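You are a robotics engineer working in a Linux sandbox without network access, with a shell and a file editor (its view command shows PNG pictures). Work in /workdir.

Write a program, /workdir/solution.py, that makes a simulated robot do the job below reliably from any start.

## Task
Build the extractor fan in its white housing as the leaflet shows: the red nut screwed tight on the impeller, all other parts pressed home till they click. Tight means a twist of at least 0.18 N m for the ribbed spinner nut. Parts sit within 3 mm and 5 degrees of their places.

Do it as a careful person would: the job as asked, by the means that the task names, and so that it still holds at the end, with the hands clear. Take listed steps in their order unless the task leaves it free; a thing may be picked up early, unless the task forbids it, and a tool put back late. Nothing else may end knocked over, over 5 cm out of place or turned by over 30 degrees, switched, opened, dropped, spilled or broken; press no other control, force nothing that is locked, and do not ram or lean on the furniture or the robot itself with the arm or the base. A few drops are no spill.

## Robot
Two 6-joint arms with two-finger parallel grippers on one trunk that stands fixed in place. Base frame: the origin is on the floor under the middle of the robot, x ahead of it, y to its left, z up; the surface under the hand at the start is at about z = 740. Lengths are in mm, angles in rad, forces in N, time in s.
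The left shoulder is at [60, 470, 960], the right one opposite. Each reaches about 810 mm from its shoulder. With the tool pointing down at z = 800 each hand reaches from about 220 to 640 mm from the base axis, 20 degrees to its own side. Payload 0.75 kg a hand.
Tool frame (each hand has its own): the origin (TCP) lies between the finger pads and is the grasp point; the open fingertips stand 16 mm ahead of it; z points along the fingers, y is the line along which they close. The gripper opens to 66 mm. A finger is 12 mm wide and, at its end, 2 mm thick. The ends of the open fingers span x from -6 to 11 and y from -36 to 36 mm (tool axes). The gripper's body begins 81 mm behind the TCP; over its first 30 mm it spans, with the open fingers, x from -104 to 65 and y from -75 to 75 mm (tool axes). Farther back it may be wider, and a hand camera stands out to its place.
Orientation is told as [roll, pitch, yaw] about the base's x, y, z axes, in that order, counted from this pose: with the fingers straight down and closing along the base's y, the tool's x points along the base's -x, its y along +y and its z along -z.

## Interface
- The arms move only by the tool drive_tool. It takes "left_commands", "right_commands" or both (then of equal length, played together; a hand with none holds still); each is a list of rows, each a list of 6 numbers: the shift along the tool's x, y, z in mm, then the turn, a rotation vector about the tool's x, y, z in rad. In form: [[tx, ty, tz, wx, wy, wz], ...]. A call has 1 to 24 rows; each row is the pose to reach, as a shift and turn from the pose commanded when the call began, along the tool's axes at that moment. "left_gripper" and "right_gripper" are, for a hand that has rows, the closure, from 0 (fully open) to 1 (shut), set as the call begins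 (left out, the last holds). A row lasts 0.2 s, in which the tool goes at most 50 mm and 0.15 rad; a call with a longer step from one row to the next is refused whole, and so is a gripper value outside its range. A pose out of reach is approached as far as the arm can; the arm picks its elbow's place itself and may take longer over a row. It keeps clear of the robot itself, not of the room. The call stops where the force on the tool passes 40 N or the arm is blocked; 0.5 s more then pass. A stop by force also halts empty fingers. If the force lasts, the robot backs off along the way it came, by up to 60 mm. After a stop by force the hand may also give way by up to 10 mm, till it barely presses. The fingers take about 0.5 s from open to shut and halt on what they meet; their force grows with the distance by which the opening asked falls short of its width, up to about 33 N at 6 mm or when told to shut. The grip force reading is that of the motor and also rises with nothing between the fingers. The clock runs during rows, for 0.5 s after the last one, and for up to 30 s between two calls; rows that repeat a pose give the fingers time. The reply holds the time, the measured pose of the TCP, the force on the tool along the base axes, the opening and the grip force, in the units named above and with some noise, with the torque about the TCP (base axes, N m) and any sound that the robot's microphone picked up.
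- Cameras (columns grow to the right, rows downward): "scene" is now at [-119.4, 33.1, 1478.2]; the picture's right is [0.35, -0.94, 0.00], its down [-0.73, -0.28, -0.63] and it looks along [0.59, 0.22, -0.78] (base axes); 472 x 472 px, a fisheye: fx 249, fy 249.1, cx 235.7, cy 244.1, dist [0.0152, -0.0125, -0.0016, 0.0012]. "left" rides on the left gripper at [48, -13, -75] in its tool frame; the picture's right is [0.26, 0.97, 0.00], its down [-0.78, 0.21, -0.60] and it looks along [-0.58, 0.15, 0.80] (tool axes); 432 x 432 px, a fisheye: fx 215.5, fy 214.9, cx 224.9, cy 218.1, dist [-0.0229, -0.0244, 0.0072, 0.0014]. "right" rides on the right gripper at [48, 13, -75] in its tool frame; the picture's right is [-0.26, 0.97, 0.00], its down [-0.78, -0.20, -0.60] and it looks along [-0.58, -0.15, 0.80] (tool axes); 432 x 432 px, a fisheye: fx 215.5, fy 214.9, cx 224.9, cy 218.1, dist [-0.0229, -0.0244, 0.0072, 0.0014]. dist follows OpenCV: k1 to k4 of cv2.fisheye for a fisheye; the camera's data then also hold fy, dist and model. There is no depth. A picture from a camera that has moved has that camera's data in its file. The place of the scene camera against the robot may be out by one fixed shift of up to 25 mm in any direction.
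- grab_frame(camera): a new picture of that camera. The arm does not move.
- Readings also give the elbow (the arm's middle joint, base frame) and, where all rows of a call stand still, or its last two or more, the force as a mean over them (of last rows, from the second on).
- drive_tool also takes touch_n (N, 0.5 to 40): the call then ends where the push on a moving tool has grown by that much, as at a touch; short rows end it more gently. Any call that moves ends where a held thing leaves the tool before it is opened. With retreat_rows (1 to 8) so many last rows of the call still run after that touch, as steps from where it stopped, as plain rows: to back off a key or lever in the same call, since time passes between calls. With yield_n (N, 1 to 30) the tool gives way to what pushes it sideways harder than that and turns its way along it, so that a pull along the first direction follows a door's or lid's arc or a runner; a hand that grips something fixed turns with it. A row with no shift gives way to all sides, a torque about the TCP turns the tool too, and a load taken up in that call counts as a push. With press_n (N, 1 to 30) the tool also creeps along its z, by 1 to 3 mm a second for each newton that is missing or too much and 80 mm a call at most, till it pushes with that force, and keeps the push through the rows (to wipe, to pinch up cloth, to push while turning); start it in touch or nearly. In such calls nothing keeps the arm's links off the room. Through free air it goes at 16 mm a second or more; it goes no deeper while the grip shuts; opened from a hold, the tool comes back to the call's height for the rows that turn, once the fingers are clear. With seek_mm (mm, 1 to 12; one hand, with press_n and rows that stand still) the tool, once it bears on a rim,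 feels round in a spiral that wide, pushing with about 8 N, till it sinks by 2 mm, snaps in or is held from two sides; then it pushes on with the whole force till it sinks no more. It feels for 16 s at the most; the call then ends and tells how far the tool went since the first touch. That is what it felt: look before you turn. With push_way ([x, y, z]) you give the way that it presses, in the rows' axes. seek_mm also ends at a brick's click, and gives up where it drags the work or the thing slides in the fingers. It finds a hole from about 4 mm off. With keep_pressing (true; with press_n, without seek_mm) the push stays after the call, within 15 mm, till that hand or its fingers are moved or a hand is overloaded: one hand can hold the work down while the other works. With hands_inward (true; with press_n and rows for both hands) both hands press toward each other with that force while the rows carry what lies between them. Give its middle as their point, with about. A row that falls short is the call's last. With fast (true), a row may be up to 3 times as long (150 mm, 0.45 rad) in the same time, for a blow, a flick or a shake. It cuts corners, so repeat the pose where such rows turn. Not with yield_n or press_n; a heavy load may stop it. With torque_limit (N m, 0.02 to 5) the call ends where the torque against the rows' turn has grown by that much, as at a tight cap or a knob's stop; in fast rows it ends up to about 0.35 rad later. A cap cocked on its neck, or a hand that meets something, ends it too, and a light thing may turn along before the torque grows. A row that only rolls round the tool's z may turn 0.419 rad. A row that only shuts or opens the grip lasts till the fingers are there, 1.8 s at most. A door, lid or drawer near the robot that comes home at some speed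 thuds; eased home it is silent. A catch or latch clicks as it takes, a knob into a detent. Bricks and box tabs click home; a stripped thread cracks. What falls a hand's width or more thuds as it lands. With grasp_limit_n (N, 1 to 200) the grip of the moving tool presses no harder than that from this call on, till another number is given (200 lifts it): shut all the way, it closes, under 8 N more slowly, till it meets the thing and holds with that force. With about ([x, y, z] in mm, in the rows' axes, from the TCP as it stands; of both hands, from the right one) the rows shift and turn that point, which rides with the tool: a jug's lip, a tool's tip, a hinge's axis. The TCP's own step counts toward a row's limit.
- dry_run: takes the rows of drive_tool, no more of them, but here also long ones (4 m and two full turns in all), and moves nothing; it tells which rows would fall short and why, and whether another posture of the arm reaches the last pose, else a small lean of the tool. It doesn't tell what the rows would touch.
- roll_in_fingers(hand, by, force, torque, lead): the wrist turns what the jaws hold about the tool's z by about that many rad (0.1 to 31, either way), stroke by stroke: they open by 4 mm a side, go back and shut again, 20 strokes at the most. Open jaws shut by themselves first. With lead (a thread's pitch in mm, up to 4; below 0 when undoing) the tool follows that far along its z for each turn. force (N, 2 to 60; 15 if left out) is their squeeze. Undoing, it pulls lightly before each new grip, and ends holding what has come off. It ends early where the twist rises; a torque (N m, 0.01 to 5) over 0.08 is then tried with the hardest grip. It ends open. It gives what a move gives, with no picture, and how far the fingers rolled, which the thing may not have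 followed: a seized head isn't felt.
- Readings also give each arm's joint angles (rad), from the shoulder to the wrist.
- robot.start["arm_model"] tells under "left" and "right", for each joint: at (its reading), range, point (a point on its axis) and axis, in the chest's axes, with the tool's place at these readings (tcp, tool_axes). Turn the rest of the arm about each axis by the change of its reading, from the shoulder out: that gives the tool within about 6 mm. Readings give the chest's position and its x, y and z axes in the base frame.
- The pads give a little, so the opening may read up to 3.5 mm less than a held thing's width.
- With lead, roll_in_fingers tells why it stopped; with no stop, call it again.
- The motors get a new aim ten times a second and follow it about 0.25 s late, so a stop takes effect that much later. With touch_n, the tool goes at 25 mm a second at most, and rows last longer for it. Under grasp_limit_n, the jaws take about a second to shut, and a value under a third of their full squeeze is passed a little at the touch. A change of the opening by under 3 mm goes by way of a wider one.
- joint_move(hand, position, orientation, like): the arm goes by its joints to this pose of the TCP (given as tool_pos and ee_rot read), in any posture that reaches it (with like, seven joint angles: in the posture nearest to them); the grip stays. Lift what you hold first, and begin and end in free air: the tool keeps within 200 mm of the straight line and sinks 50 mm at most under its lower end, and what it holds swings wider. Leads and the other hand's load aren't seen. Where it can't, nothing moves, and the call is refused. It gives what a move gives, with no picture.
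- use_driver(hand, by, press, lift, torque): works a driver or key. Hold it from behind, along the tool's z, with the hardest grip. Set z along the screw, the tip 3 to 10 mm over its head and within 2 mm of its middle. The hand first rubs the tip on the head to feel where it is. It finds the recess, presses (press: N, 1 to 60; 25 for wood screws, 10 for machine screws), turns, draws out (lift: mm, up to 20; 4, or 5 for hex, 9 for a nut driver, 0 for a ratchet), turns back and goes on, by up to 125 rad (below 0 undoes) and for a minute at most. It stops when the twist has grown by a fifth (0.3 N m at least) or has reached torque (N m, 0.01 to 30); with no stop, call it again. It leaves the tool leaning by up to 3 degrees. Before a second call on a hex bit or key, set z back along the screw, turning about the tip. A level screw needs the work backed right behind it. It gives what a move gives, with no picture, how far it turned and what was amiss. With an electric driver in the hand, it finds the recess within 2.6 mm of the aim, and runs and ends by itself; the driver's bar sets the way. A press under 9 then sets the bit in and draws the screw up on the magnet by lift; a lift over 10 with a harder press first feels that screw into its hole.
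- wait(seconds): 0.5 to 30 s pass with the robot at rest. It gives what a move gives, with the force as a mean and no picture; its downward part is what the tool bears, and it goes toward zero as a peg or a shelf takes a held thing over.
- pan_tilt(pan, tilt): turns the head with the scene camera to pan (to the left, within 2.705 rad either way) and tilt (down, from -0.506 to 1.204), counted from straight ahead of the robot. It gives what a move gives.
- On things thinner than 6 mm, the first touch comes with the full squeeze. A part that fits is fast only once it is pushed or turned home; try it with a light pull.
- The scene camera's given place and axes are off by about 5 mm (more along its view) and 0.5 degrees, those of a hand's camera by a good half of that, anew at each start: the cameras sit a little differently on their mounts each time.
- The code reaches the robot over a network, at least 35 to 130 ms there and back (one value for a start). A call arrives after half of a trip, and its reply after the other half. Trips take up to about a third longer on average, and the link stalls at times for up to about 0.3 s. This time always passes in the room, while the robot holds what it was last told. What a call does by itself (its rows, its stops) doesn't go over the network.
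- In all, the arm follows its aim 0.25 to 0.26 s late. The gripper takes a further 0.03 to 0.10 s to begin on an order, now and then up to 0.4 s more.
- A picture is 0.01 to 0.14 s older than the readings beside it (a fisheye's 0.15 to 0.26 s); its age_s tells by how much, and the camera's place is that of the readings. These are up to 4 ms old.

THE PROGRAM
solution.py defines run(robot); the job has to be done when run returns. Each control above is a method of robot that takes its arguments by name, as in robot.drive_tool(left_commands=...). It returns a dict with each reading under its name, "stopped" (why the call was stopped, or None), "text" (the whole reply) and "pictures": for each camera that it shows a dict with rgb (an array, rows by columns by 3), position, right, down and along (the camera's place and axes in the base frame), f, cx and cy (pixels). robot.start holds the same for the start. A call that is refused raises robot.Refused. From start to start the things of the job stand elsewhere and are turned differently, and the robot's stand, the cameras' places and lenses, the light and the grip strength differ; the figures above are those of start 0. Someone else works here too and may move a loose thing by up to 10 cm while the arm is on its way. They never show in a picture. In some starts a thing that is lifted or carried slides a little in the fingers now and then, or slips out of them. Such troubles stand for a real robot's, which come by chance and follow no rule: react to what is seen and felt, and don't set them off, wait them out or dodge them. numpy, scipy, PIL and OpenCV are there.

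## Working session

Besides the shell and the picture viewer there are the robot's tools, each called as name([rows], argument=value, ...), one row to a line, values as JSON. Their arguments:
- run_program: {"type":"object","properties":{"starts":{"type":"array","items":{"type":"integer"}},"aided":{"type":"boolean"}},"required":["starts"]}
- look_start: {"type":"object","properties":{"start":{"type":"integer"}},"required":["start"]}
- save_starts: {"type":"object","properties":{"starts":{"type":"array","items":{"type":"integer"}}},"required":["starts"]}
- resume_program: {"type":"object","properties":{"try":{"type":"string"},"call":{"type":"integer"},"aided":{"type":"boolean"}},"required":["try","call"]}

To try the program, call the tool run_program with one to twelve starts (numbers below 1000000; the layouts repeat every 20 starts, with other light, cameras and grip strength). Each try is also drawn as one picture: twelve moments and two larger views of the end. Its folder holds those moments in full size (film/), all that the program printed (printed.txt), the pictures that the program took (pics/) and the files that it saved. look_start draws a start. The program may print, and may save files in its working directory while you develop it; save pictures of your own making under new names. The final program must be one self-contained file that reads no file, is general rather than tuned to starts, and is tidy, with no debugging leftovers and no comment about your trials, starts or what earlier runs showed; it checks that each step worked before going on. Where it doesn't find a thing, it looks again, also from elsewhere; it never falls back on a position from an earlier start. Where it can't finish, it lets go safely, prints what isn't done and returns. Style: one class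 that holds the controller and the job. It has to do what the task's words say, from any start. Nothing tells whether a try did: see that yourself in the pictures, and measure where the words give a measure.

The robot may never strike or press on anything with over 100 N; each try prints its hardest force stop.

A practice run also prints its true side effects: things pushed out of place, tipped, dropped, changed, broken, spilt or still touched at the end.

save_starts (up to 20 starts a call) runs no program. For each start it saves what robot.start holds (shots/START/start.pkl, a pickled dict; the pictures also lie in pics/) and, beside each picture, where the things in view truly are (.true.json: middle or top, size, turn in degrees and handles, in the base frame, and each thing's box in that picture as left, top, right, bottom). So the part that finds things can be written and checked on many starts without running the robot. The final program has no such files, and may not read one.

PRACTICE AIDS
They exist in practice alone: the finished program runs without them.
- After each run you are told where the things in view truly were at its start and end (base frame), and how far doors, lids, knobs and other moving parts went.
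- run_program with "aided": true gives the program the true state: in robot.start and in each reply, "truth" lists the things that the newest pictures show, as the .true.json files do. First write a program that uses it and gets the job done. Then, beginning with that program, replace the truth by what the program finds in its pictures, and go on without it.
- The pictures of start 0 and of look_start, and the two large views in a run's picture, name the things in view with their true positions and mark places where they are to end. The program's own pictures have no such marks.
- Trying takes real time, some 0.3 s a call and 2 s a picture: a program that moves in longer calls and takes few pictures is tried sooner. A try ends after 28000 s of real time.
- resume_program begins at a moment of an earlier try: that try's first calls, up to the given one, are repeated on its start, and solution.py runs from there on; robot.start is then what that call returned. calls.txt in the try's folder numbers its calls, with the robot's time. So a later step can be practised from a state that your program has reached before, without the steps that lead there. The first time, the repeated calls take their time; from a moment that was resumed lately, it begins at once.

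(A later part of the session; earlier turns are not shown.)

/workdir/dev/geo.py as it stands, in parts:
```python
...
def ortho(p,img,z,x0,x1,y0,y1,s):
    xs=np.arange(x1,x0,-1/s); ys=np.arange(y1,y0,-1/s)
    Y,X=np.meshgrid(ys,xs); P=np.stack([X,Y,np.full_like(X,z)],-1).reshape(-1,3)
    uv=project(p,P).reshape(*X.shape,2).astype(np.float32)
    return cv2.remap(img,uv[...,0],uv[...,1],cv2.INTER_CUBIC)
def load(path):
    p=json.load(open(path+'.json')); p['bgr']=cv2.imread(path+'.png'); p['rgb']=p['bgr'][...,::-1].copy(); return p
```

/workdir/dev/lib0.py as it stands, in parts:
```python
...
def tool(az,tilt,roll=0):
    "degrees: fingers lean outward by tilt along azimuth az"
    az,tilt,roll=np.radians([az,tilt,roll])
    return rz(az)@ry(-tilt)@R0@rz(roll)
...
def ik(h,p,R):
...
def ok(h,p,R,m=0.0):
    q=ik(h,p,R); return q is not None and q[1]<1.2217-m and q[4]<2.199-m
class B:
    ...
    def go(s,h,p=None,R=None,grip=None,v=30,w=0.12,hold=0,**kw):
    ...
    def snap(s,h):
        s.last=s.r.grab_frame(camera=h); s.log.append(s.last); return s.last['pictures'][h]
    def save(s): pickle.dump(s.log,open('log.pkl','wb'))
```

View /workdir/v/b.png

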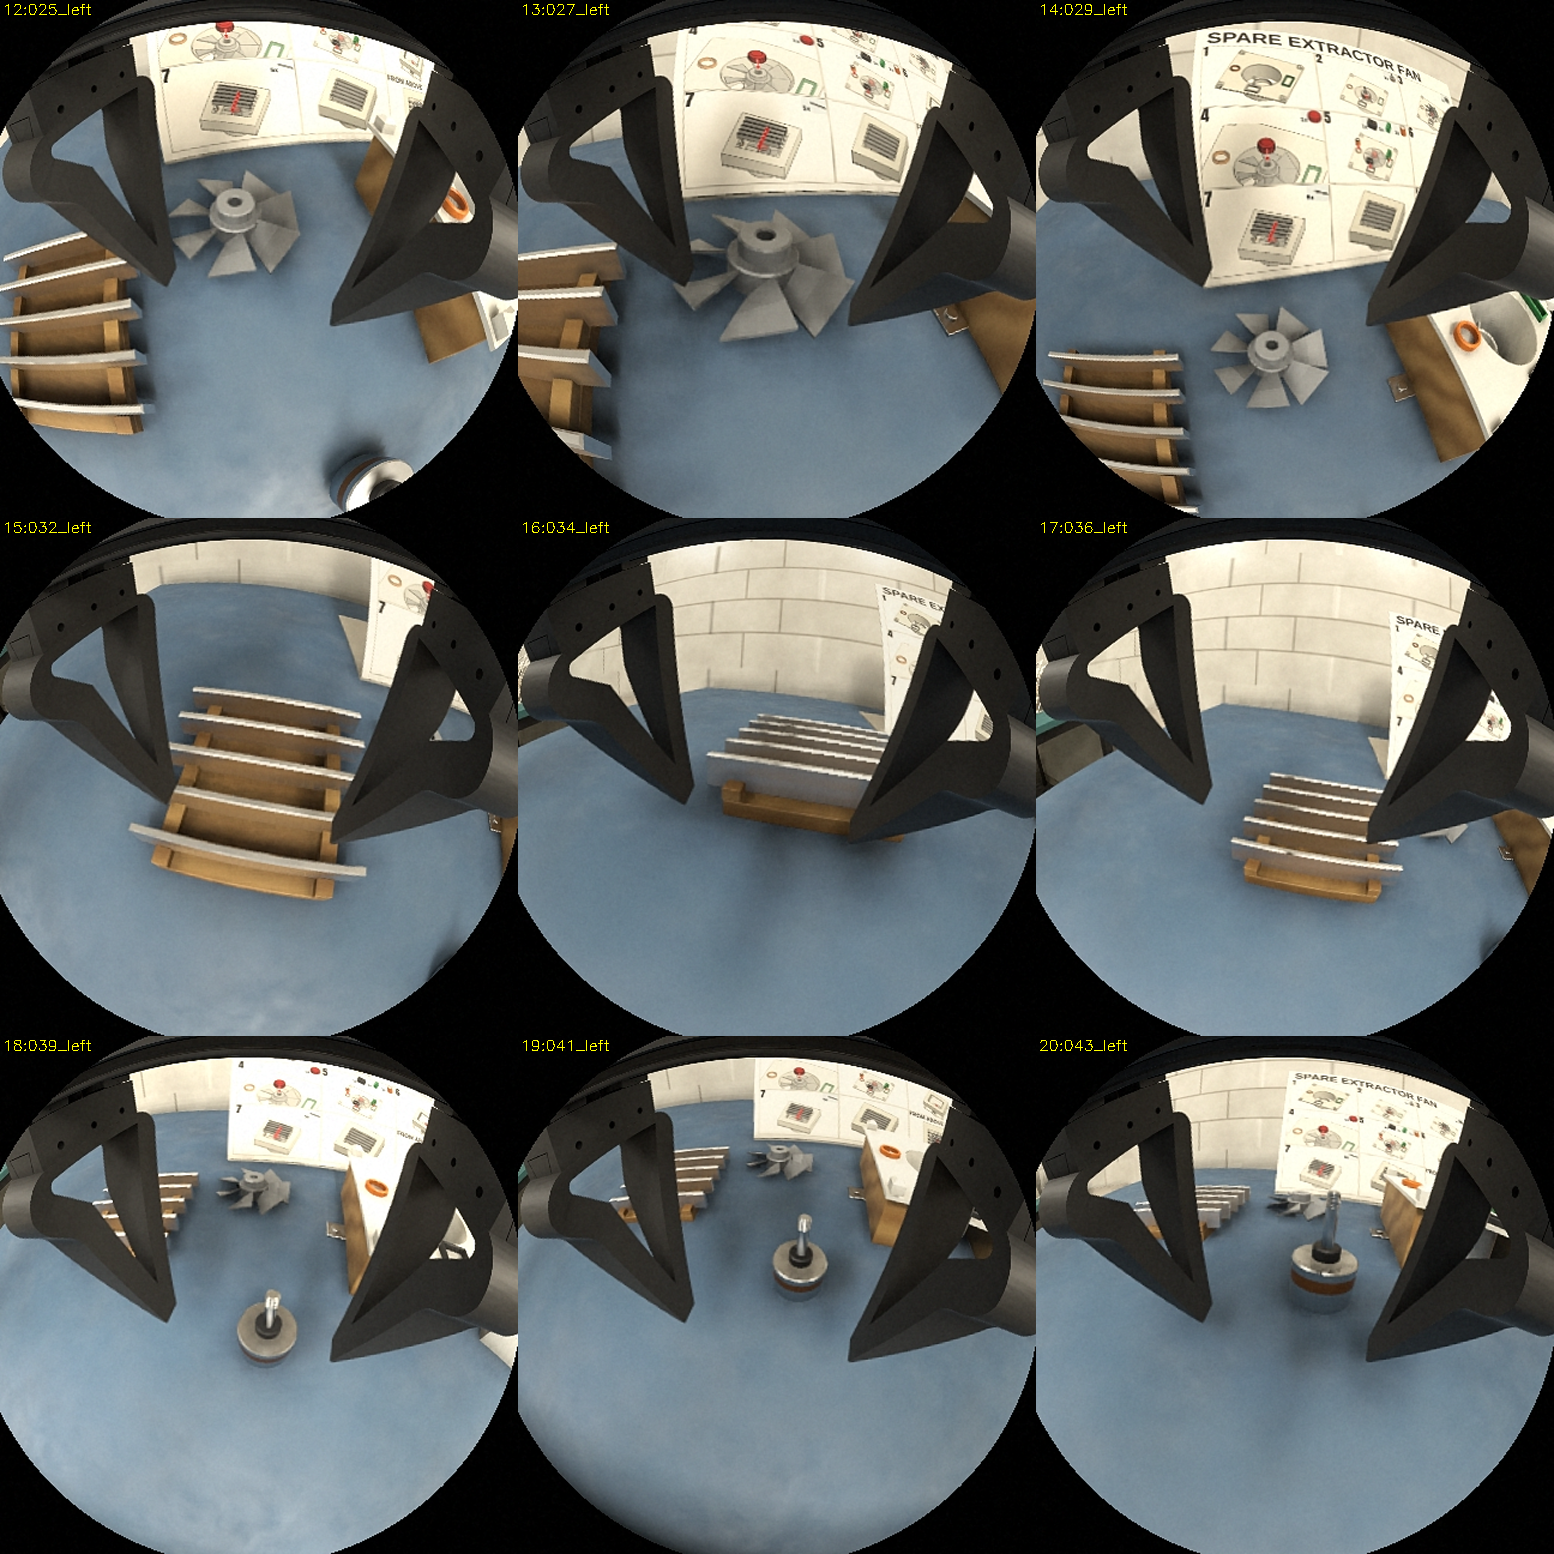

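View /workdir/v/a.png

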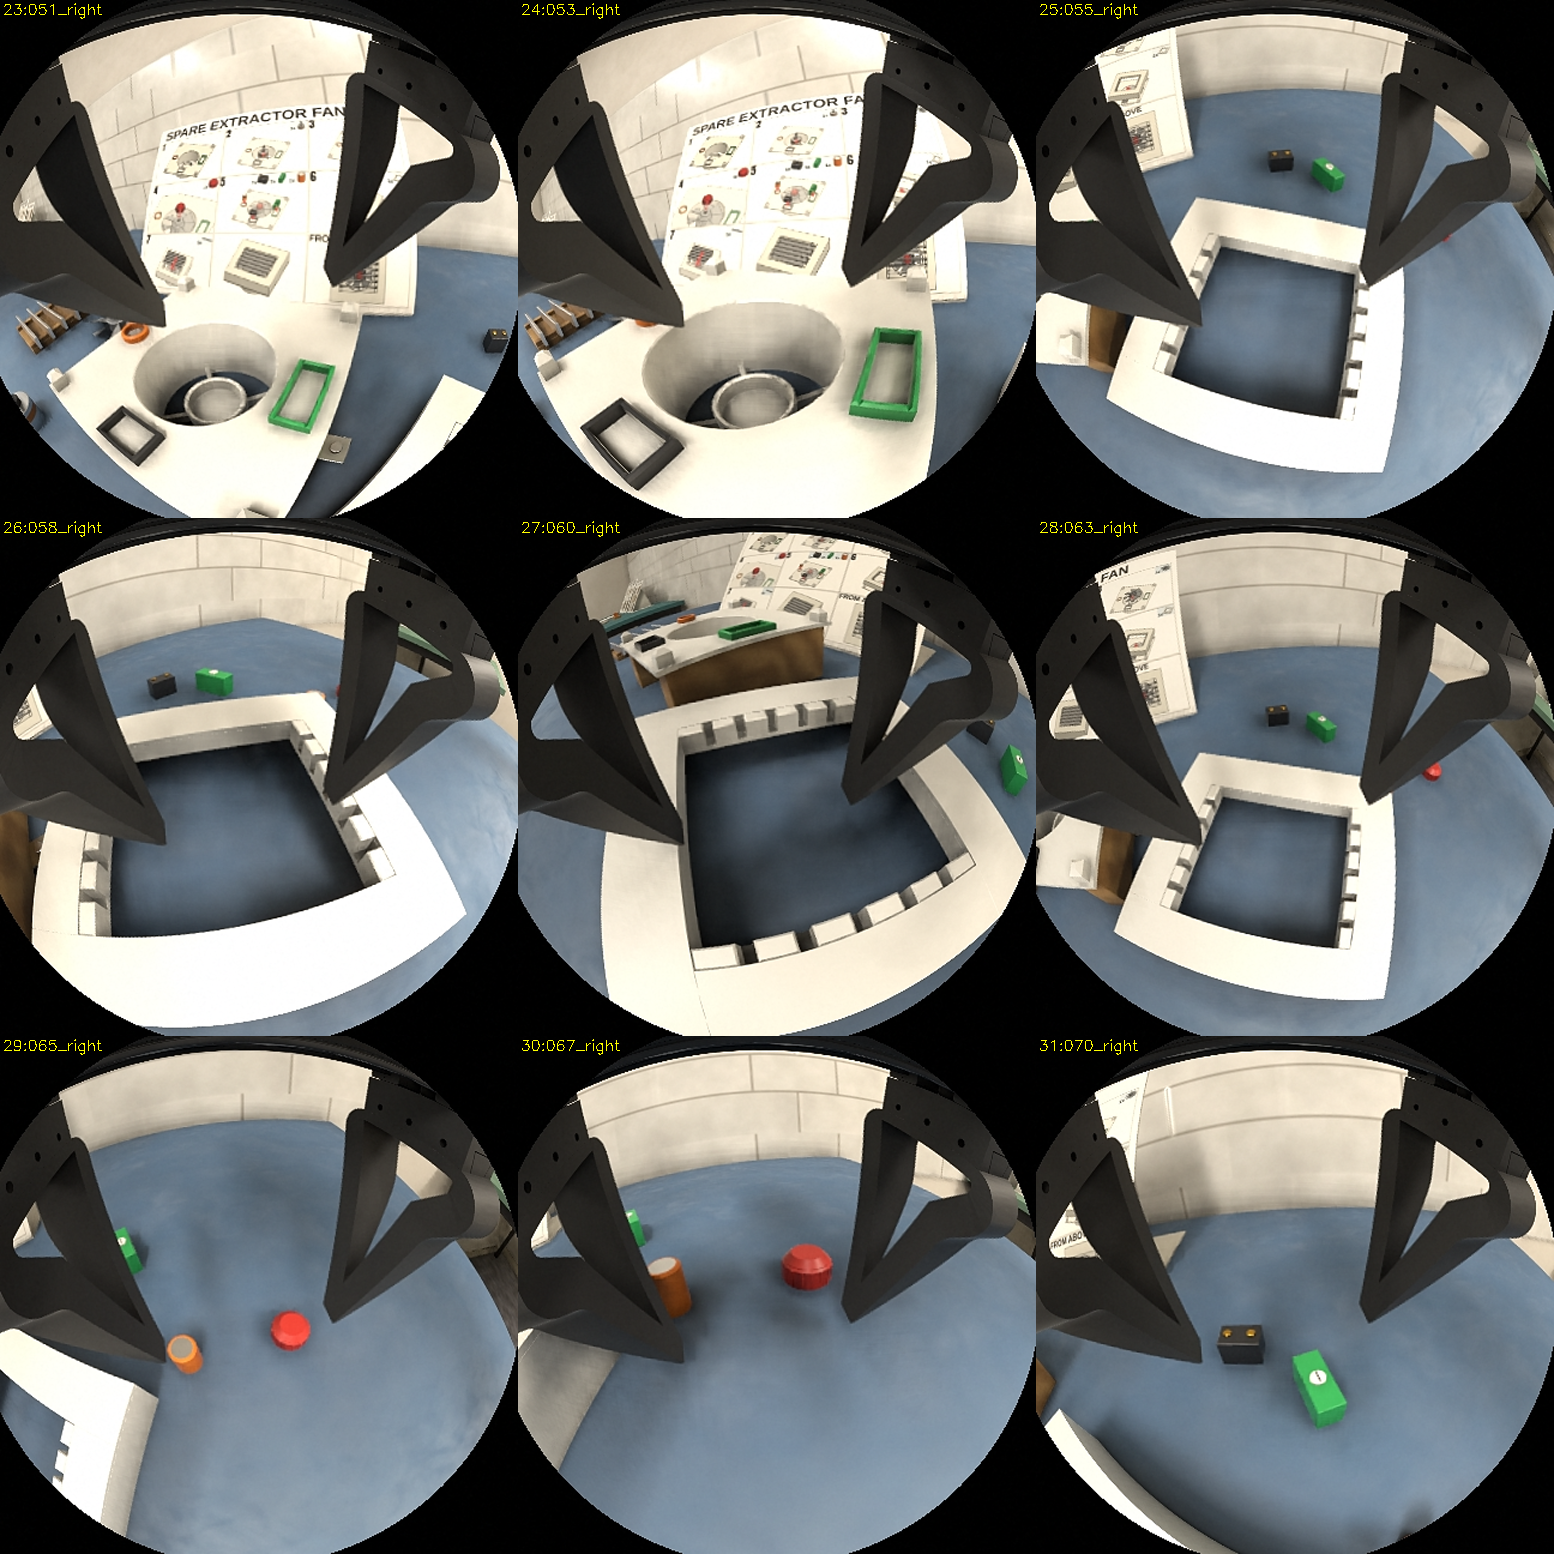

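View /workdir/runs/003_start0/film.png

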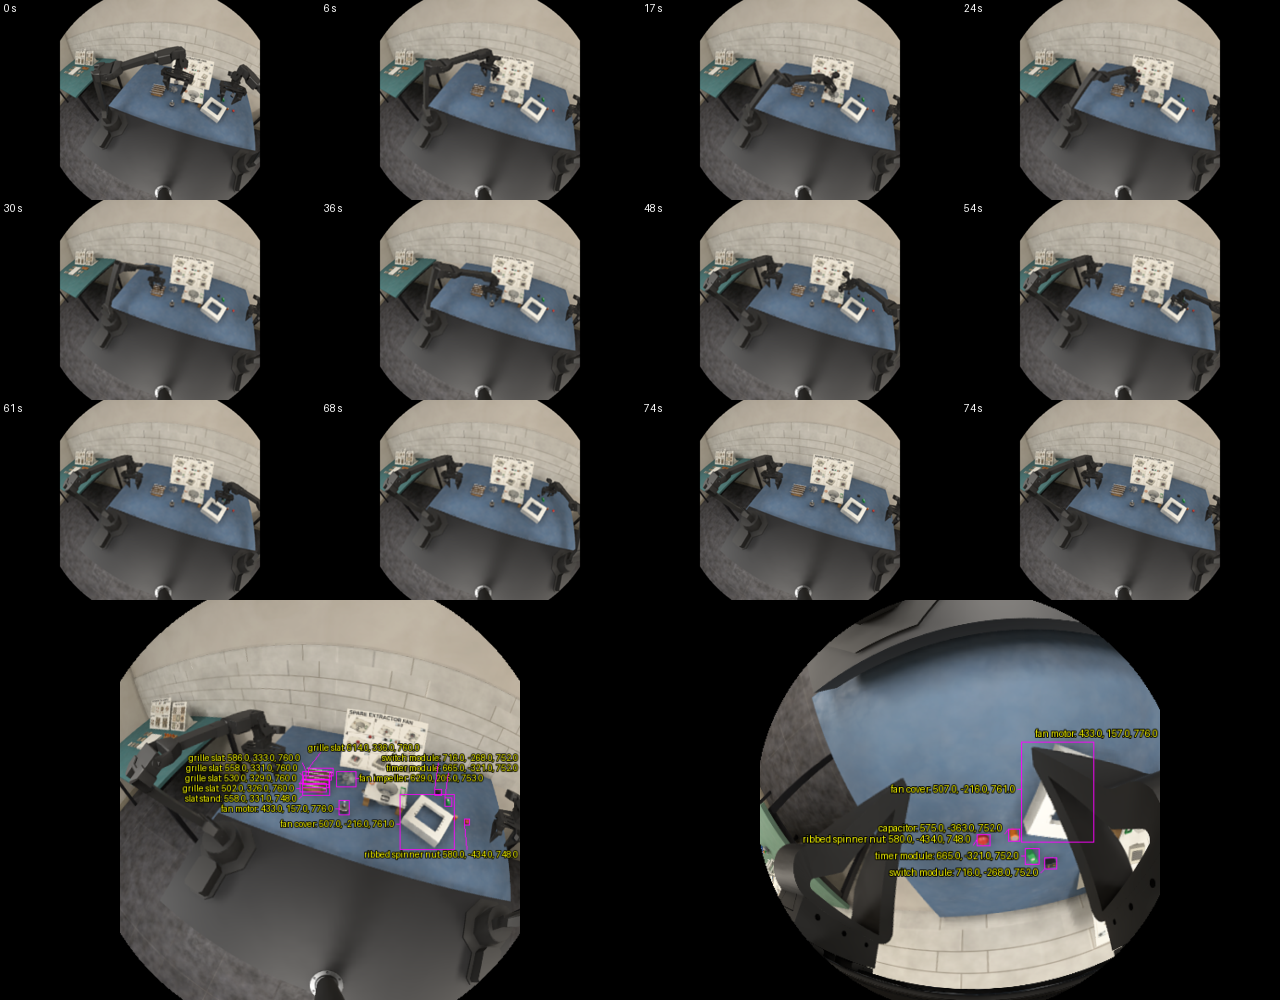

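```bash
cd /workdir; cat > dev/zoom.py <<'E'
import cv2,numpy as np
def zoom(img,x0,y0,x1,y1,s,pts=None,step=10,lines=None):
    c=cv2.resize(img[y0:y1,x0:x1],None,fx=s,fy=s,interpolation=cv2.INTER_CUBIC)
    for x in range((x0+step-1)//step*step,x1,step):
        u=int((x-x0+.5)*s); cv2.line(c,(u,0),(u,6),(0,0,255),1)
        if x%(2*step)==0: cv2.putText(c,str(x),(u-12,18),0,.4,(0,0,255))
    for y in range((y0+step-1)//step*step,y1,step):
        v=int((y-y0+.5)*s); cv2.line(c,(0,v),(6,v),(0,0,255),1)
        if y%(2*step)==0: cv2.putText(c,str(y),(8,v+4),0,.4,(0,0,255))
    if pts is not None:
        for P,col in pts:
            for u,v in P:
                if np.isfinite(u) and abs(u)<1e4 and abs(v)<1e4: cv2.circle(c,(int((u-x0+.5)*s*16-8),int((v-y0+.5)*s*16-8)),14,col,-1,cv2.LINE_AA,4)
    return c
def tile(ims,cols):
    h=max(i.shape[0] for i in ims); w=max(i.shape[1] for i in ims)
    ims=[cv2.copyMakeBorder(i,0,h-i.shape[0],0,w-i.shape[1],0) for i in ims]
    while len(ims)%cols: ims.append(ims[0]*0)
    return np.vstack([np.hstack(ims[i:i+cols]) for i in range(0,len(ims),cols)])
E
python3 -c "
import sys; sys.path.insert(0,'dev')
from geo import *; from zoom import *
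ims=[]
for n in ['006_left','013_left','020_left','051_right']:
    p=load('runs/003_start0/pics/'+n)
    o=ortho(p,p['bgr'],800,480,740,-140,120,2.5)
    for x in range(500,741,50): cv2.line(o,(0,int((740-x)*2.5)),(700,int((740-x)*2.5)),(0,255,255),1); cv2.putText(o,str(x),(0,int((740-x)*2.5)),0,.4,(0,0,255))
    for y in range(-100,101,50): cv2.line(o,(int((120-y)*2.5),0),(int((120-y)*2.5),700),(0,255,255),1); cv2.putText(o,str(y),(int((120-y)*2.5),12),0,.4,(0,0,255))
    ims.append(o)
cv2.imwrite('v/a.png',tile(ims,2))
p=load('runs/003_start0/pics/018_left');q=load('runs/003_start0/pics/053_right')
cv2.imwrite('v/b.png',tile([cv2.resize(p['bgr'][::-1,::-1][220:432,50:400],None,fx=4,fy=4,interpolation=cv2.INTER_CUBIC),cv2.resize(q['bgr'][::-1,::-1][220:420,10:360],None,fx=4,fy=4,interpolation=cv2.INTER_CUBIC)],1))
"
```

```text
(no output)
```

View /workdir/v/a.png

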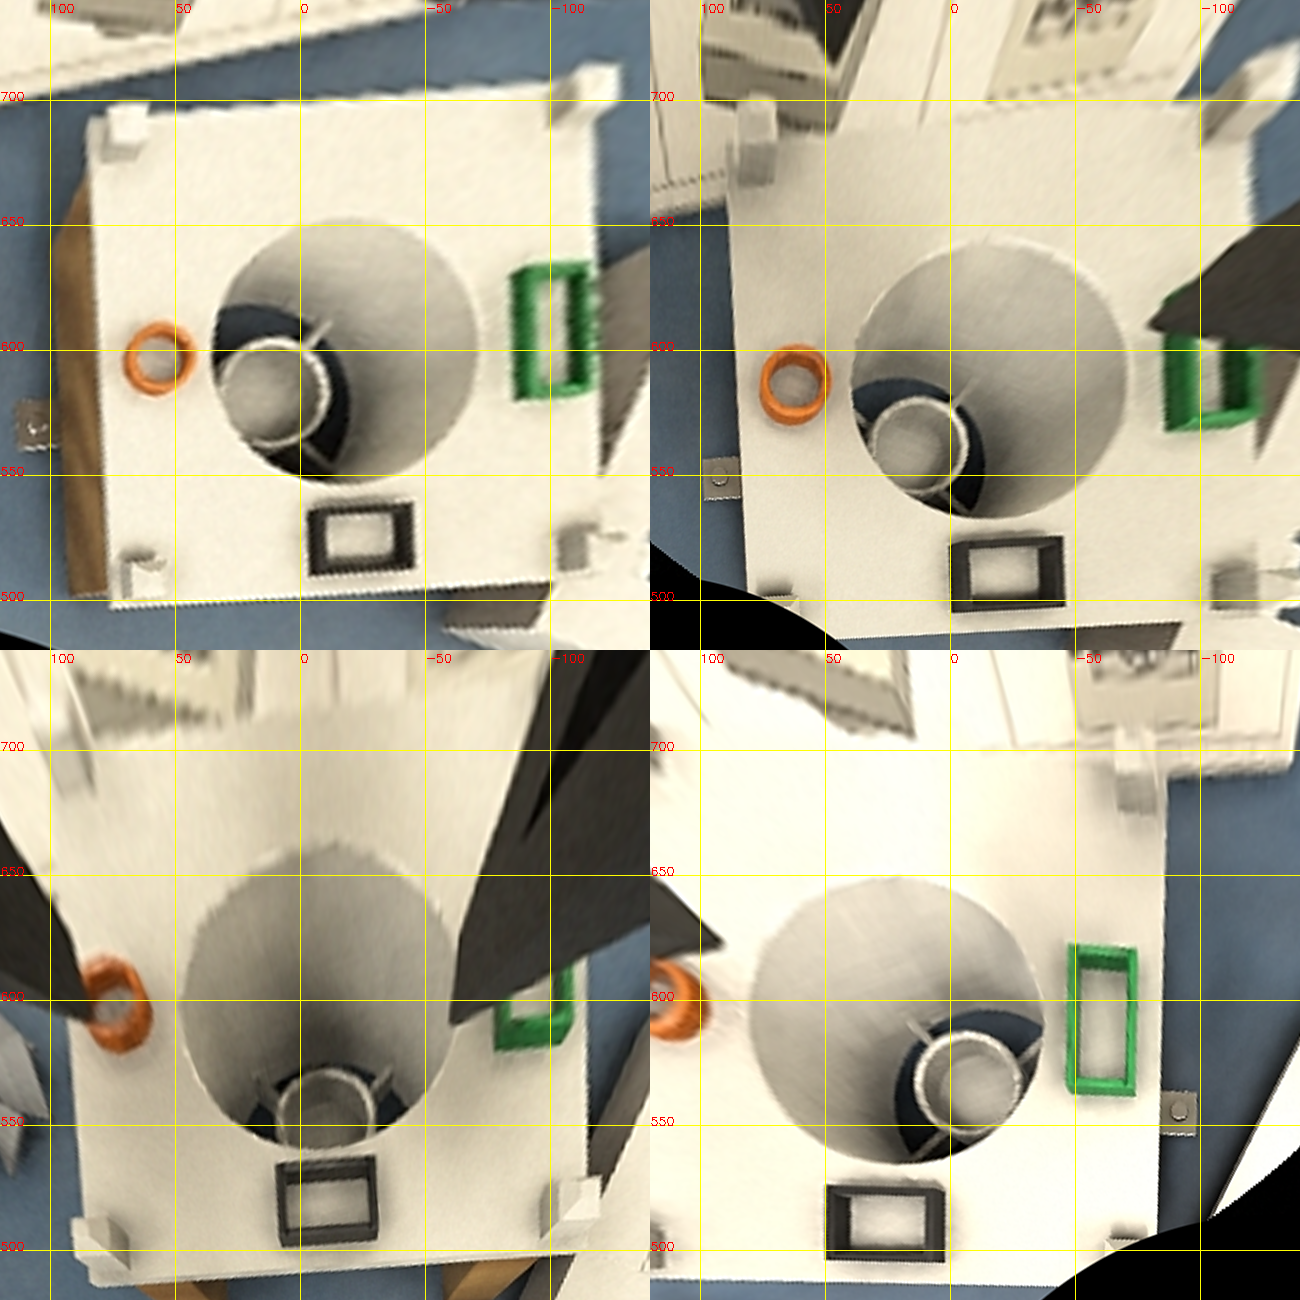

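View /workdir/v/b.png

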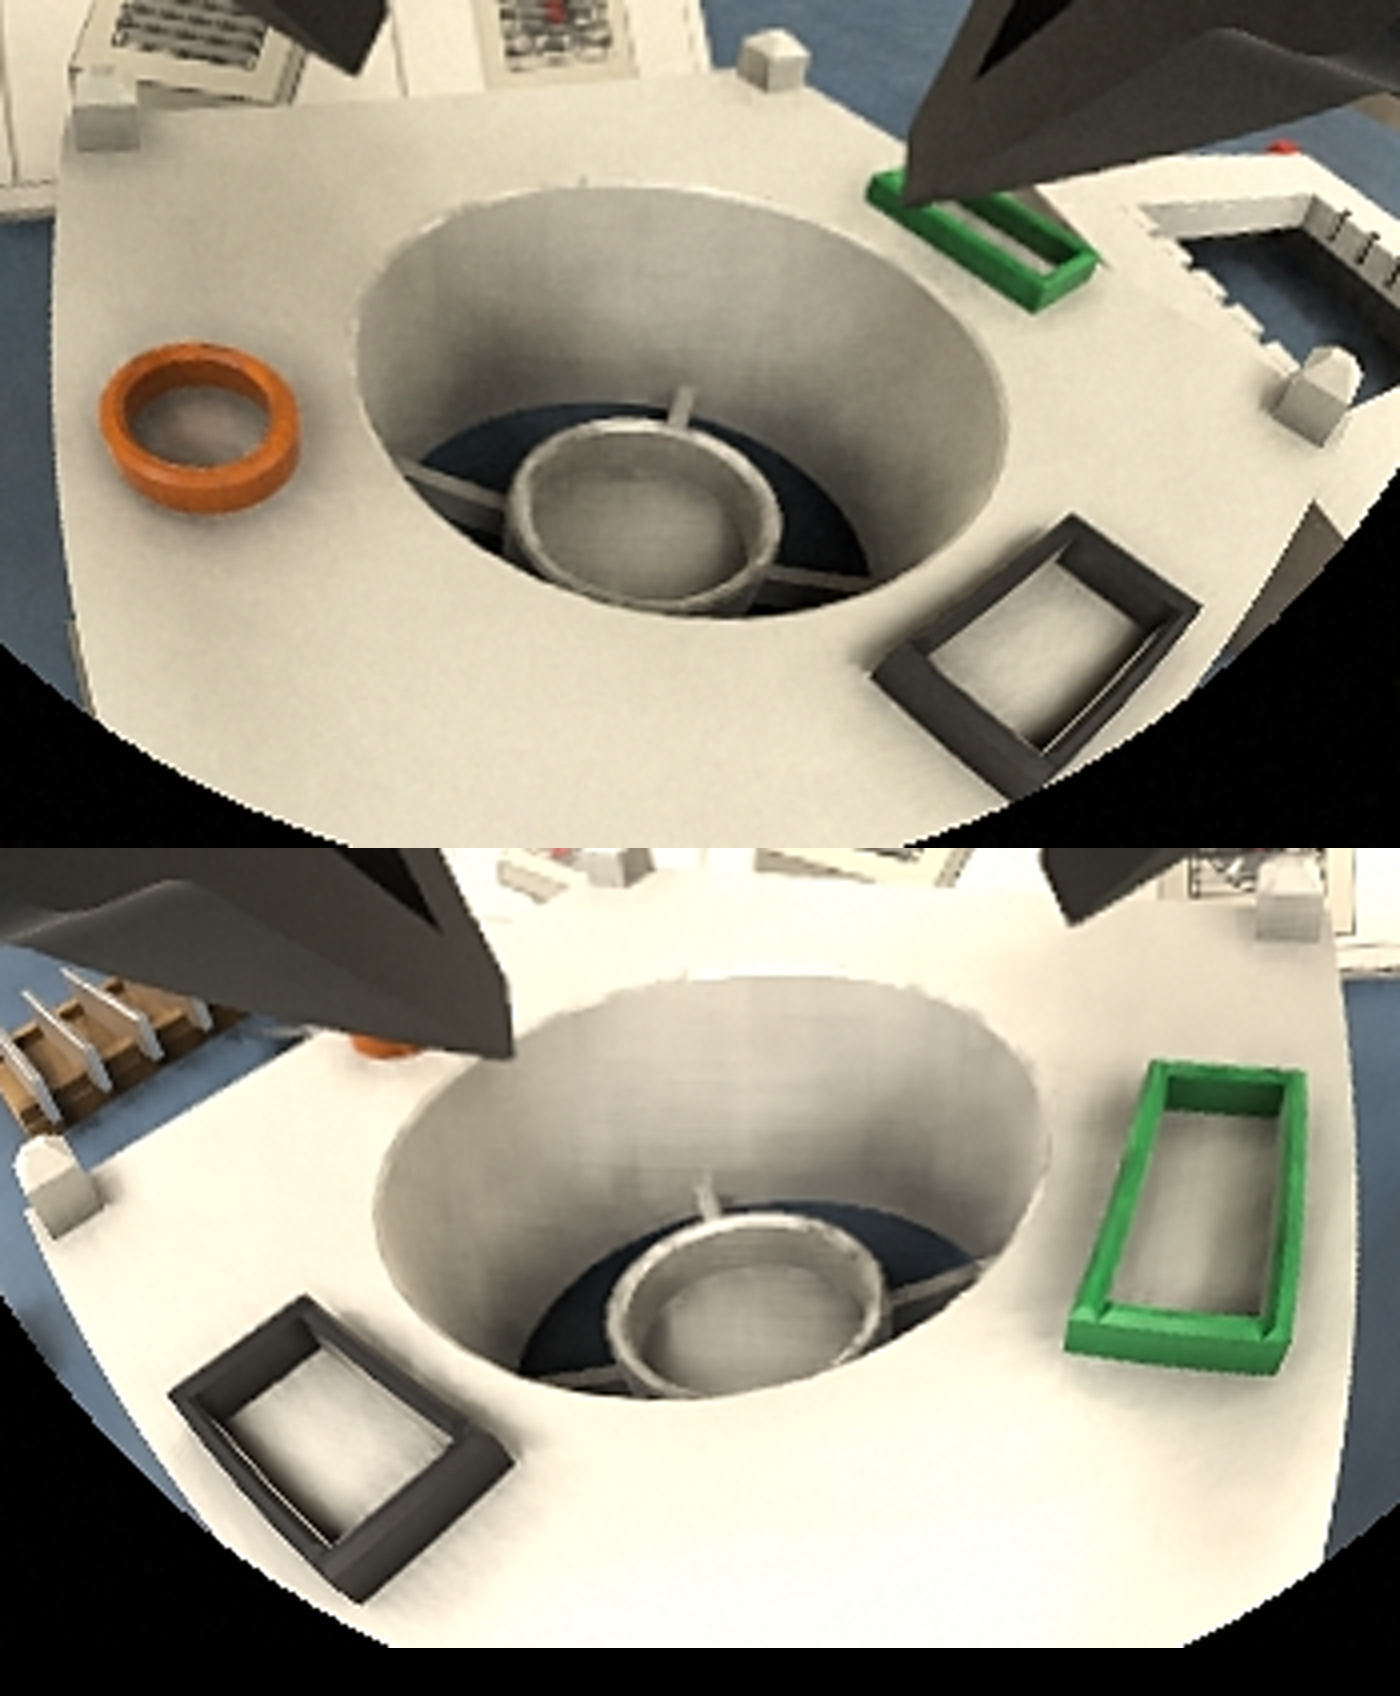

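```bash
cd /workdir; cat > dev/e2.py <<'E'

CAM={'left':(np.array([48,-13,-75.]),np.array([-0.58,0.15,0.80])),'right':(np.array([48,13,-75.]),np.array([-0.58,-0.15,0.80]))}
def run(robot):
    b=B(robot); rng=np.random.default_rng(1)
    b.go('right',[300,-400,1000],tool(0,0),hold=2)
    for h,sg in (('left',1),('right',-1)):
        poses=[]
        while len(poses)<26:
            R=tool(-sg*rng.uniform(-15,80),rng.uniform(-10,45),rng.uniform(-30,30))
            d=R@CAM[h][1]
            if d[2]>-0.35: continue
            tgt=np.array([600,0,805])+rng.uniform(-60,60,3)*[1,1,0]
            c=tgt-d*rng.uniform(170,330); p=c-R@CAM[h][0]
            if p[2]<880 or c[2]<890 or p[0]>640 or not ok(h,p,R,0.03): continue
            q=ik(h,p,R)
            if abs(q[3])>1.2 or q[4]<0.3: continue
            poses.append((p,R))
        for p,R in poses:
            b.go(h,p,R,hold=2,v=45,w=0.14); b.snap(h); b.last['cmd']=(h,p,R)
        b.go(h,[300,400*sg,1000],tool(0,0),hold=2)
    b.go('left',[400,60,950],tool(0,0),hold=2)
    b.go('right',[380,-120,960],tool(80,50),hold=2); b.snap('right')
    b.go('left',grip=1,hold=4); b.snap('right'); b.snap('left')
    b.go('left',[400,60,950],tool(-90,0),hold=2); b.snap('right')
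    for g in (0.75,0.5,0.25,0):
        b.go('left',grip=g,hold=4); b.snap('left')
    b.snap('right')
    b.go('left',[400,60,950],tool(-135,0),hold=2); b.snap('right')
    b.save()
E
cat dev/lib0.py dev/e2.py > solution.py
```

```text
(no output)
```

run_program(starts=[0,1,2])

```text
start 0: the program ran to its end; ended at 149 s after 126 calls; force stops 0; side effects: none; picture: runs/004_start0/film.png
truly, at the start (base frame, mm): fan impeller middle [629.0, 205.0, 753.0], turned -88.0 degrees; fan motor middle [433.0, 157.0, 776.0], turned -91.0 degrees; ribbed spinner nut middle [580.0, -434.0, 748.0], turned -77.0 degrees; capacitor middle [575.0, -363.0, 752.0], turned -86.0 degrees; timer module middle [680.0, -317.0, 752.0], turned -70.0 degrees; switch module middle [716.0, -268.0, 752.0], turned -90.0 degrees; fan cover middle [512.0, -214.0, 761.0], turned -115.0 degrees; grille slat middle [502.0, 326.0, 760.0], turned -85.0 degrees; grille slat middle [530.0, 329.0, 760.0], turned -85.0 degrees; grille slat middle [558.0, 331.0, 760.0], turned -85.0 degrees; grille slat middle [586.0, 333.0, 760.0], turned -85.0 degrees; grille slat middle [614.0, 336.0, 760.0], turned -85.0 degrees
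truly, at the end (base frame, mm): fan impeller middle [629.0, 205.0, 753.0], turned -88.0 degrees; fan motor middle [433.0, 157.0, 776.0], turned -91.0 degrees; ribbed spinner nut middle [580.0, -434.0, 748.0], turned -77.0 degrees; fan cover middle [512.0, -214.0, 761.0], turned -115.0 degrees; grille slat middle [502.0, 326.0, 760.0], turned -85.0 degrees; grille slat middle [530.0, 329.0, 760.0], turned -85.0 degrees; grille slat middle [558.0, 331.0, 760.0], turned -85.0 degrees; grille slat middle [586.0, 333.0, 760.0], turned -85.0 degrees; grille slat middle [614.0, 336.0, 760.0], turned -85.0 degrees; slat stand middle [558.0, 331.0, 748.0], turned -85.0 degrees; leaflet middle [835.0, 65.0, 873.0], turned -82.0 degrees
8, 0.365] w 66.0 []
right go [ 528.4 -204.3  898.7] err [-2.7 -0.4  2.1] [ 0.1  0.1 -0.1] F [-12.7, -5.2, -0.5] q [0.412, 0.555, 0.0, 1.34, 0.332, 1.059, -1.417] w 66.0 []
right go [450.4 -98.2 886.4] err [ -0.3  -1.6 -13.9] [-0.8  1.4  0.1] F [10.9, 9.3, -2.3] q [0.702, 0.494, 0.0, 1.571, 0.244, 0.684, -0.48] w 66.0 []
right go [474.9 -47.8 883.5] err [-0.8 -2.4  1.1] [ 0.2  0.2 -0.3] F [-9.7, -12.7, -0.7] q [0.89, 0.688, 0.0, 1.185, -0.363, 0.958, 0.976] w 66.0 []
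right go [407.5  39.4 925.7] err [-0.5 -3.8 -0. ] [-0.4 -0.1  0.2] F [-11.4, -20.4, -5.0] q [1.03, 0.88, 0.0, 0.653, -0.19, 1.391, 1.185] w 66.0 []
right go [423.4 -33.7 974.2] err [ -2.1   0.5 -14.1] [-1.4  1.1 -0.3] F [-6.9, -7.4, -6.8] q [0.887, 0.862, 0.0, 0.543, -0.019, 1.716, 0.637] w 66.0 []
right go [ 498.5 -173.6  930.2] err [ -0.4   1.2 -13.2] [-0.6  1.2  0. ] F [13.0, 7.5, 0.0] q [0.586, 0.496, 0.0, 1.36, 0.031, 1.051, -0.628] w 66.0 []
right go [488.2 -66.9 915.7] err [-0.8 -2.9  0.5] [ 0.   0.2 -0.2] F [-13.9, -14.2, -3.7] q [0.763, 0.745, 0.0, 0.92, -0.03, 1.278, 0.354] w 66.0 []
right go [ 300. -400. 1000.] err [ 3.3  0.1 -2. ] [0.3 0.2 0.2] F [7.0, 2.4, 2.4] q [0.276, -0.325, 0.0, 2.115, 0.007, 1.353, 0.271] w 66.0 []
left go [400.  60. 950.] err [-1.5  0.8  2.7] [-0.3  0.1 -0.2] F [-11.3, 14.3, -3.6] q [0.878, 0.658, 0.0, 0.941, 0.005, 1.539, 0.873] w 66.0 []
right go [ 380. -120.  960.] err [-1.2 -3.4  0.1] [0.2 0.  0. ] F [-7.1, -5.3, -1.2] q [0.59, 0.133, 0.0, 2.005, 1.14, 0.656, -1.634] w 66.0 []
left go [400.  60. 950.] err [-1.2  0.3  2.9] [-0.3  0.  -0.2] F [-1.7, 2.9, -0.2] q [0.878, 0.66, 0.0, 0.937, 0.003, 1.539, 0.874] w 0.0 []
left go [400.  60. 950.] err [-0.2 -0.8  2.2] [-0.2  0.1  0.2] F [-6.0, 6.4, -0.8] q [0.878, 0.67, 0.0, 0.922, 0.003, 1.548, -0.689] w 0.0 []
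left go [400.  60. 950.] err [-0.3 -1.2  2.3] [-0.3  0.1 -0.1] F [-10.9, 12.9, -4.9] q [0.878, 0.67, 0.0, 0.922, 0.005, 1.548, -0.695] w 16.0 []
left go [400.  60. 950.] err [ 0.  -1.1  2. ] [-0.3  0.1 -0.1] F [1.7, -2.9, 3.7] q [0.878, 0.67, 0.0, 0.922, 0.003, 1.548, -0.695] w 32.8 []
left go [400.  60. 950.] err [ 0.4 -0.9  1.6] [-0.2  0.  -0.1] F [2.5, -2.8, 3.0] q [0.878, 0.67, 0.0, 0.922, 0.002, 1.546, -0.695] w 48.8 []
left go [400.  60. 950.] err [-0.1 -1.3  2.1] [-0.3  0.2 -0.1] F [-10.1, 12.0, -2.9] q [0.878, 0.67, 0.0, 0.92, 0.005, 1.55, -0.695] w 66.0 []
left go [400.  60. 950.] err [ 0.  -1.2  1.8] [-0.2  0.2  0.1] F [2.2, -1.0, 2.8] q [0.878, 0.672, 0.0, 0.92, 0.005, 1.55, -1.478] w 66.0 []

start 1: the program ran to its end; ended at 150 s after 126 calls; force stops 0; side effects: none; picture: runs/004_start1/film.png
truly, at the start (base frame, mm): fan impeller middle [639.0, 191.0, 753.0], turned -70.0 degrees; fan motor middle [539.0, 215.0, 776.0], turned -96.0 degrees; ribbed spinner nut middle [489.0, -428.0, 748.0], turned -105.0 degrees; capacitor middle [532.0, -409.0, 752.0], turned -66.0 degrees; timer module middle [642.0, -398.0, 752.0], turned -55.0 degrees; switch module middle [712.0, -400.0, 752.0], turned -75.0 degrees; fan cover middle [529.0, -256.0, 761.0], turned -95.0 degrees; grille slat middle [536.0, 336.0, 760.0], turned -63.0 degrees; grille slat middle [561.0, 349.0, 760.0], turned -63.0 degrees; grille slat middle [586.0, 361.0, 760.0], turned -63.0 degrees; grille slat middle [610.0, 374.0, 760.0], turned -63.0 degrees; grille slat middle [635.0, 387.0, 760.0], turned -63.0 degrees; slat stand middle [586.0, 361.0, 748.0], turned -63.0 degrees
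truly, at the end (base frame, mm): fan impeller middle [639.0, 191.0, 753.0], turned -70.0 degrees; fan motor middle [539.0, 215.0, 776.0], turned -96.0 degrees; ribbed spinner nut middle [489.0, -428.0, 748.0], turned -105.0 degrees; capacitor middle [532.0, -409.0, 752.0], turned -66.0 degrees; timer module middle [642.0, -398.0, 752.0], turned -55.0 degrees; switch module middle [712.0, -400.0, 752.0], turned -75.0 degrees; fan cover middle [529.0, -256.0, 761.0], turned -95.0 degrees; grille slat middle [536.0, 336.0, 760.0], turned -63.0 degrees; grille slat middle [561.0, 349.0, 760.0], turned -63.0 degrees; grille slat middle [586.0, 361.0, 760.0], turned -63.0 degrees; grille slat middle [610.0, 374.0, 760.0], turned -63.0 degrees; grille slat middle [635.0, 387.0, 760.0], turned -63.0 degrees; slat stand middle [586.0, 361.0, 748.0], turned -63.0 degrees; leaflet middle [814.0, -130.0, 873.0], turned -93.0 degrees
07, 0.651, 0.361] w 66.1 []
right go [ 528.4 -204.3  898.7] err [-2.  -0.1  1. ] [0.2 0.  0.1] F [-13.7, -6.0, -0.5] q [0.41, 0.559, 0.0, 1.339, 0.335, 1.058, -1.424] w 66.1 []
right go [450.4 -98.2 886.4] err [ -3.4  -1.3 -12.7] [-0.8  1.2  0.2] F [10.9, 8.9, -2.4] q [0.709, 0.485, 0.0, 1.581, 0.237, 0.679, -0.469] w 66.1 []
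right go [474.9 -47.8 883.5] err [-0.3 -1.3  2.5] [ 0.3 -0.1  0. ] F [-10.0, -13.2, 0.1] q [0.892, 0.688, 0.0, 1.183, -0.367, 0.956, 0.976] w 66.1 []
right go [407.5  39.4 925.7] err [ 1.  -0.7  3.2] [-0.  -0.1 -0. ] F [-11.6, -21.4, -4.1] q [1.031, 0.901, 0.0, 0.6, -0.19, 1.415, 1.187] w 66.1 []
right go [423.4 -33.7 974.2] err [ 1.1  1.5 -9.4] [-0.8  0.6  0.1] F [11.4, 13.6, 5.3] q [0.883, 0.876, 0.0, 0.501, -0.021, 1.731, 0.628] w 66.1 []
right go [ 498.5 -173.6  930.2] err [ -1.1   0.5 -13.7] [-0.8  1.7 -0. ] F [12.9, 8.4, 0.6] q [0.585, 0.497, 0.0, 1.36, 0.033, 1.058, -0.628] w 66.1 []
right go [488.2 -66.9 915.7] err [-1.5 -3.8  2.5] [ 0.2  0.  -0.2] F [-14.5, -13.2, -3.8] q [0.761, 0.735, 0.0, 0.932, -0.03, 1.271, 0.356] w 66.1 []
right go [ 300. -400. 1000.] err [ 0.4 -0.2 -4. ] [ 0.5 -0.1  0. ] F [7.7, 3.9, 1.4] q [0.276, -0.337, 0.0, 2.133, 0.009, 1.342, 0.272] w 66.1 []
left go [400.  60. 950.] err [0.9 0.8 6.1] [-0.5 -0.2 -0. ] F [-10.1, 12.5, -3.5] q [0.874, 0.66, 0.0, 0.925, 0.003, 1.548, 0.874] w 66.1 []
right go [ 380. -120.  960.] err [-2.  -0.3  2.9] [0.2 0.  0. ] F [-5.5, -5.1, 0.7] q [0.599, 0.131, 0.0, 1.998, 1.129, 0.653, -1.614] w 66.1 []
left go [400.  60. 950.] err [ 1.7 -0.4  5.6] [-0.4 -0.4 -0.1] F [1.0, -0.6, 1.9] q [0.876, 0.665, 0.0, 0.918, 0.0, 1.548, 0.874] w 0.0 []
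left go [400.  60. 950.] err [ 0.7 -0.1  1.8] [-0.1 -0.3  0.4] F [3.5, -4.5, 2.9] q [0.878, 0.667, 0.0, 0.929, -0.002, 1.541, -0.686] w 0.0 []
left go [400.  60. 950.] err [0.5 0.  1.6] [-0.1 -0.2  0.2] F [-0.3, 0.6, 0.7] q [0.878, 0.667, 0.0, 0.93, -0.003, 1.541, -0.689] w 16.0 []
left go [400.  60. 950.] err [-0.3  0.   2.5] [-0.1  0.1  0.2] F [-9.5, 11.1, -3.0] q [0.878, 0.667, 0.0, 0.927, 0.002, 1.548, -0.689] w 32.9 []
left go [400.  60. 950.] err [-0.1 -0.1  2.7] [-0.1 -0.   0.2] F [-7.0, 8.8, -3.2] q [0.878, 0.667, 0.0, 0.925, 0.0, 1.548, -0.689] w 49.0 []
left go [400.  60. 950.] err [ 0.1 -0.2  2.8] [-0.1 -0.   0.2] F [-7.0, 8.6, -3.4] q [0.878, 0.668, 0.0, 0.923, 0.0, 1.55, -0.689] w 66.1 []
left go [400.  60. 950.] err [ 0.3 -0.1  2.5] [-0.1 -0.1  0.3] F [-0.3, -0.3, 1.1] q [0.878, 0.668, 0.0, 0.923, 0.0, 1.548, -1.473] w 66.1 []

start 2: the program ran to its end; ended at 147 s after 126 calls; force stops 0; side effects: none; picture: runs/004_start2/film.png
truly, at the start (base frame, mm): fan impeller middle [651.0, 189.0, 753.0], turned -113.0 degrees; fan motor middle [534.0, 205.0, 776.0], turned -59.0 degrees; ribbed spinner nut middle [539.0, -394.0, 748.0], turned -82.0 degrees; timer module middle [638.0, -372.0, 752.0], turned -58.0 degrees; switch module middle [671.0, -430.0, 752.0], turned -81.0 degrees; fan cover middle [588.0, -229.0, 761.0], turned -86.0 degrees; grille slat middle [555.0, 383.0, 760.0], turned -121.0 degrees; grille slat middle [579.0, 369.0, 760.0], turned -121.0 degrees; grille slat middle [603.0, 355.0, 760.0], turned -121.0 degrees; grille slat middle [627.0, 340.0, 760.0], turned -121.0 degrees; grille slat middle [651.0, 326.0, 760.0], turned -121.0 degrees; slat stand middle [603.0, 355.0, 748.0], turned -121.0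 degrees
truly, at the end (base frame, mm): fan impeller middle [651.0, 189.0, 753.0], turned -113.0 degrees; fan motor middle [534.0, 205.0, 776.0], turned -59.0 degrees; ribbed spinner nut middle [539.0, -394.0, 748.0], turned -82.0 degrees; capacitor middle [585.0, -437.0, 752.0], turned -125.0 degrees; timer module middle [638.0, -372.0, 752.0], turned -58.0 degrees; switch module middle [671.0, -430.0, 752.0], turned -81.0 degrees; fan cover middle [588.0, -229.0, 761.0], turned -86.0 degrees; grille slat middle [555.0, 383.0, 760.0], turned -121.0 degrees; grille slat middle [579.0, 369.0, 760.0], turned -121.0 degrees; grille slat middle [603.0, 355.0, 760.0], turned -121.0 degrees; grille slat middle [627.0, 340.0, 760.0], turned -121.0 degrees; grille slat middle [651.0, 326.0, 760.0], turned -121.0 degrees; slat stand middle [603.0, 355.0, 748.0], turned -121.0 degrees; leaflet middle [834.0, 0.0, 873.0], turned -91.0 degrees
 0.374] w 65.9 []
right go [ 528.4 -204.3  898.7] err [-1.6 -0.8  2.7] [ 0.5  0.1 -0.3] F [-11.9, -5.4, -0.2] q [0.408, 0.555, 0.0, 1.34, 0.339, 1.058, -1.419] w 65.9 []
right go [450.4 -98.2 886.4] err [ -1.7  -3.  -16. ] [-0.8  1.2  0.3] F [10.3, 7.6, -3.9] q [0.703, 0.49, 0.0, 1.583, 0.244, 0.674, -0.482] w 65.9 []
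right go [474.9 -47.8 883.5] err [ 0.2 -1.2  5.3] [ 0.2 -0.2 -0.2] F [-8.6, -13.1, -0.9] q [0.894, 0.688, 0.0, 1.175, -0.368, 0.969, 0.977] w 65.9 []
right go [407.5  39.4 925.7] err [-0.3 -1.8  5.1] [ 0.1 -0.3  0.2] F [-10.2, -18.1, -4.9] q [1.031, 0.881, 0.0, 0.634, -0.188, 1.4, 1.185] w 65.9 []
right go [423.4 -33.7 974.2] err [ -0.5   2.  -15.3] [-1.1  1.1 -0.2] F [-3.3, -3.6, -6.2] q [0.885, 0.876, 0.0, 0.52, -0.016, 1.721, 0.634] w 65.9 []
right go [ 498.5 -173.6  930.2] err [  0.    2.1 -15.3] [-0.7  1.7 -0.2] F [12.3, 8.4, -0.1] q [0.586, 0.504, 0.0, 1.351, 0.035, 1.056, -0.625] w 65.9 []
right go [488.2 -66.9 915.7] err [ 1.5 -1.9  5.6] [ 0.1 -0.   0.1] F [-13.2, -13.1, -2.4] q [0.761, 0.75, 0.0, 0.894, -0.03, 1.295, 0.347] w 65.9 []
right go [ 300. -400. 1000.] err [ 2.2 -0.7 -3.2] [0.6 0.4 0.1] F [9.0, 2.9, 1.6] q [0.269, -0.326, 0.0, 2.121, 0.012, 1.351, 0.265] w 65.9 []
left go [400.  60. 950.] err [-0.9  2.6  3.8] [-0.5 -0.2 -0.2] F [-12.1, 13.5, -4.9] q [0.876, 0.648, 0.0, 0.955, 0.003, 1.531, 0.873] w 65.9 []
right go [ 380. -120.  960.] err [-0.5 -2.4  2.8] [ 0.3 -0.1 -0.4] F [-7.6, -5.1, 0.9] q [0.593, 0.129, 0.0, 2.002, 1.136, 0.651, -1.621] w 65.9 []
left go [400.  60. 950.] err [-1.1  2.3  4. ] [-0.2 -0.2 -0.2] F [-2.3, 2.6, 0.4] q [0.878, 0.653, 0.0, 0.946, 0.0, 1.539, 0.873] w 0.0 []
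left go [400.  60. 950.] err [-0.6  0.1  2.1] [-0.2 -0.1  0.2] F [-0.3, 0.4, 1.6] q [0.88, 0.663, 0.0, 0.934, 0.0, 1.541, -0.689] w 0.0 []
left go [400.  60. 950.] err [-0.2  0.6  1.7] [-0.1 -0.2  0.1] F [3.1, -2.5, 2.2] q [0.88, 0.663, 0.0, 0.934, -0.003, 1.541, -0.689] w 15.8 []
left go [400.  60. 950.] err [0.1 0.2 1.2] [-0.1 -0.3  0.1] F [5.7, -7.0, 2.9] q [0.88, 0.663, 0.0, 0.937, -0.003, 1.536, -0.689] w 33.1 []
left go [400.  60. 950.] err [-0.8 -0.1  0.9] [-0.3 -0.1  0.1] F [-0.6, 0.4, 0.1] q [0.88, 0.663, 0.0, 0.937, 0.002, 1.536, -0.689] w 49.0 []
left go [400.  60. 950.] err [-0.2  0.4  0.6] [-0.1 -0.3  0.1] F [-2.2, 3.0, -0.8] q [0.88, 0.663, 0.0, 0.937, -0.003, 1.538, -0.689] w 65.9 []
left go [400.  60. 950.] err [-0.6  0.8  0.9] [ 0.  -0.   0.1] F [-2.6, 2.8, -0.7] q [0.88, 0.663, 0.0, 0.937, -0.002, 1.539, -1.475] w 65.9 []
```

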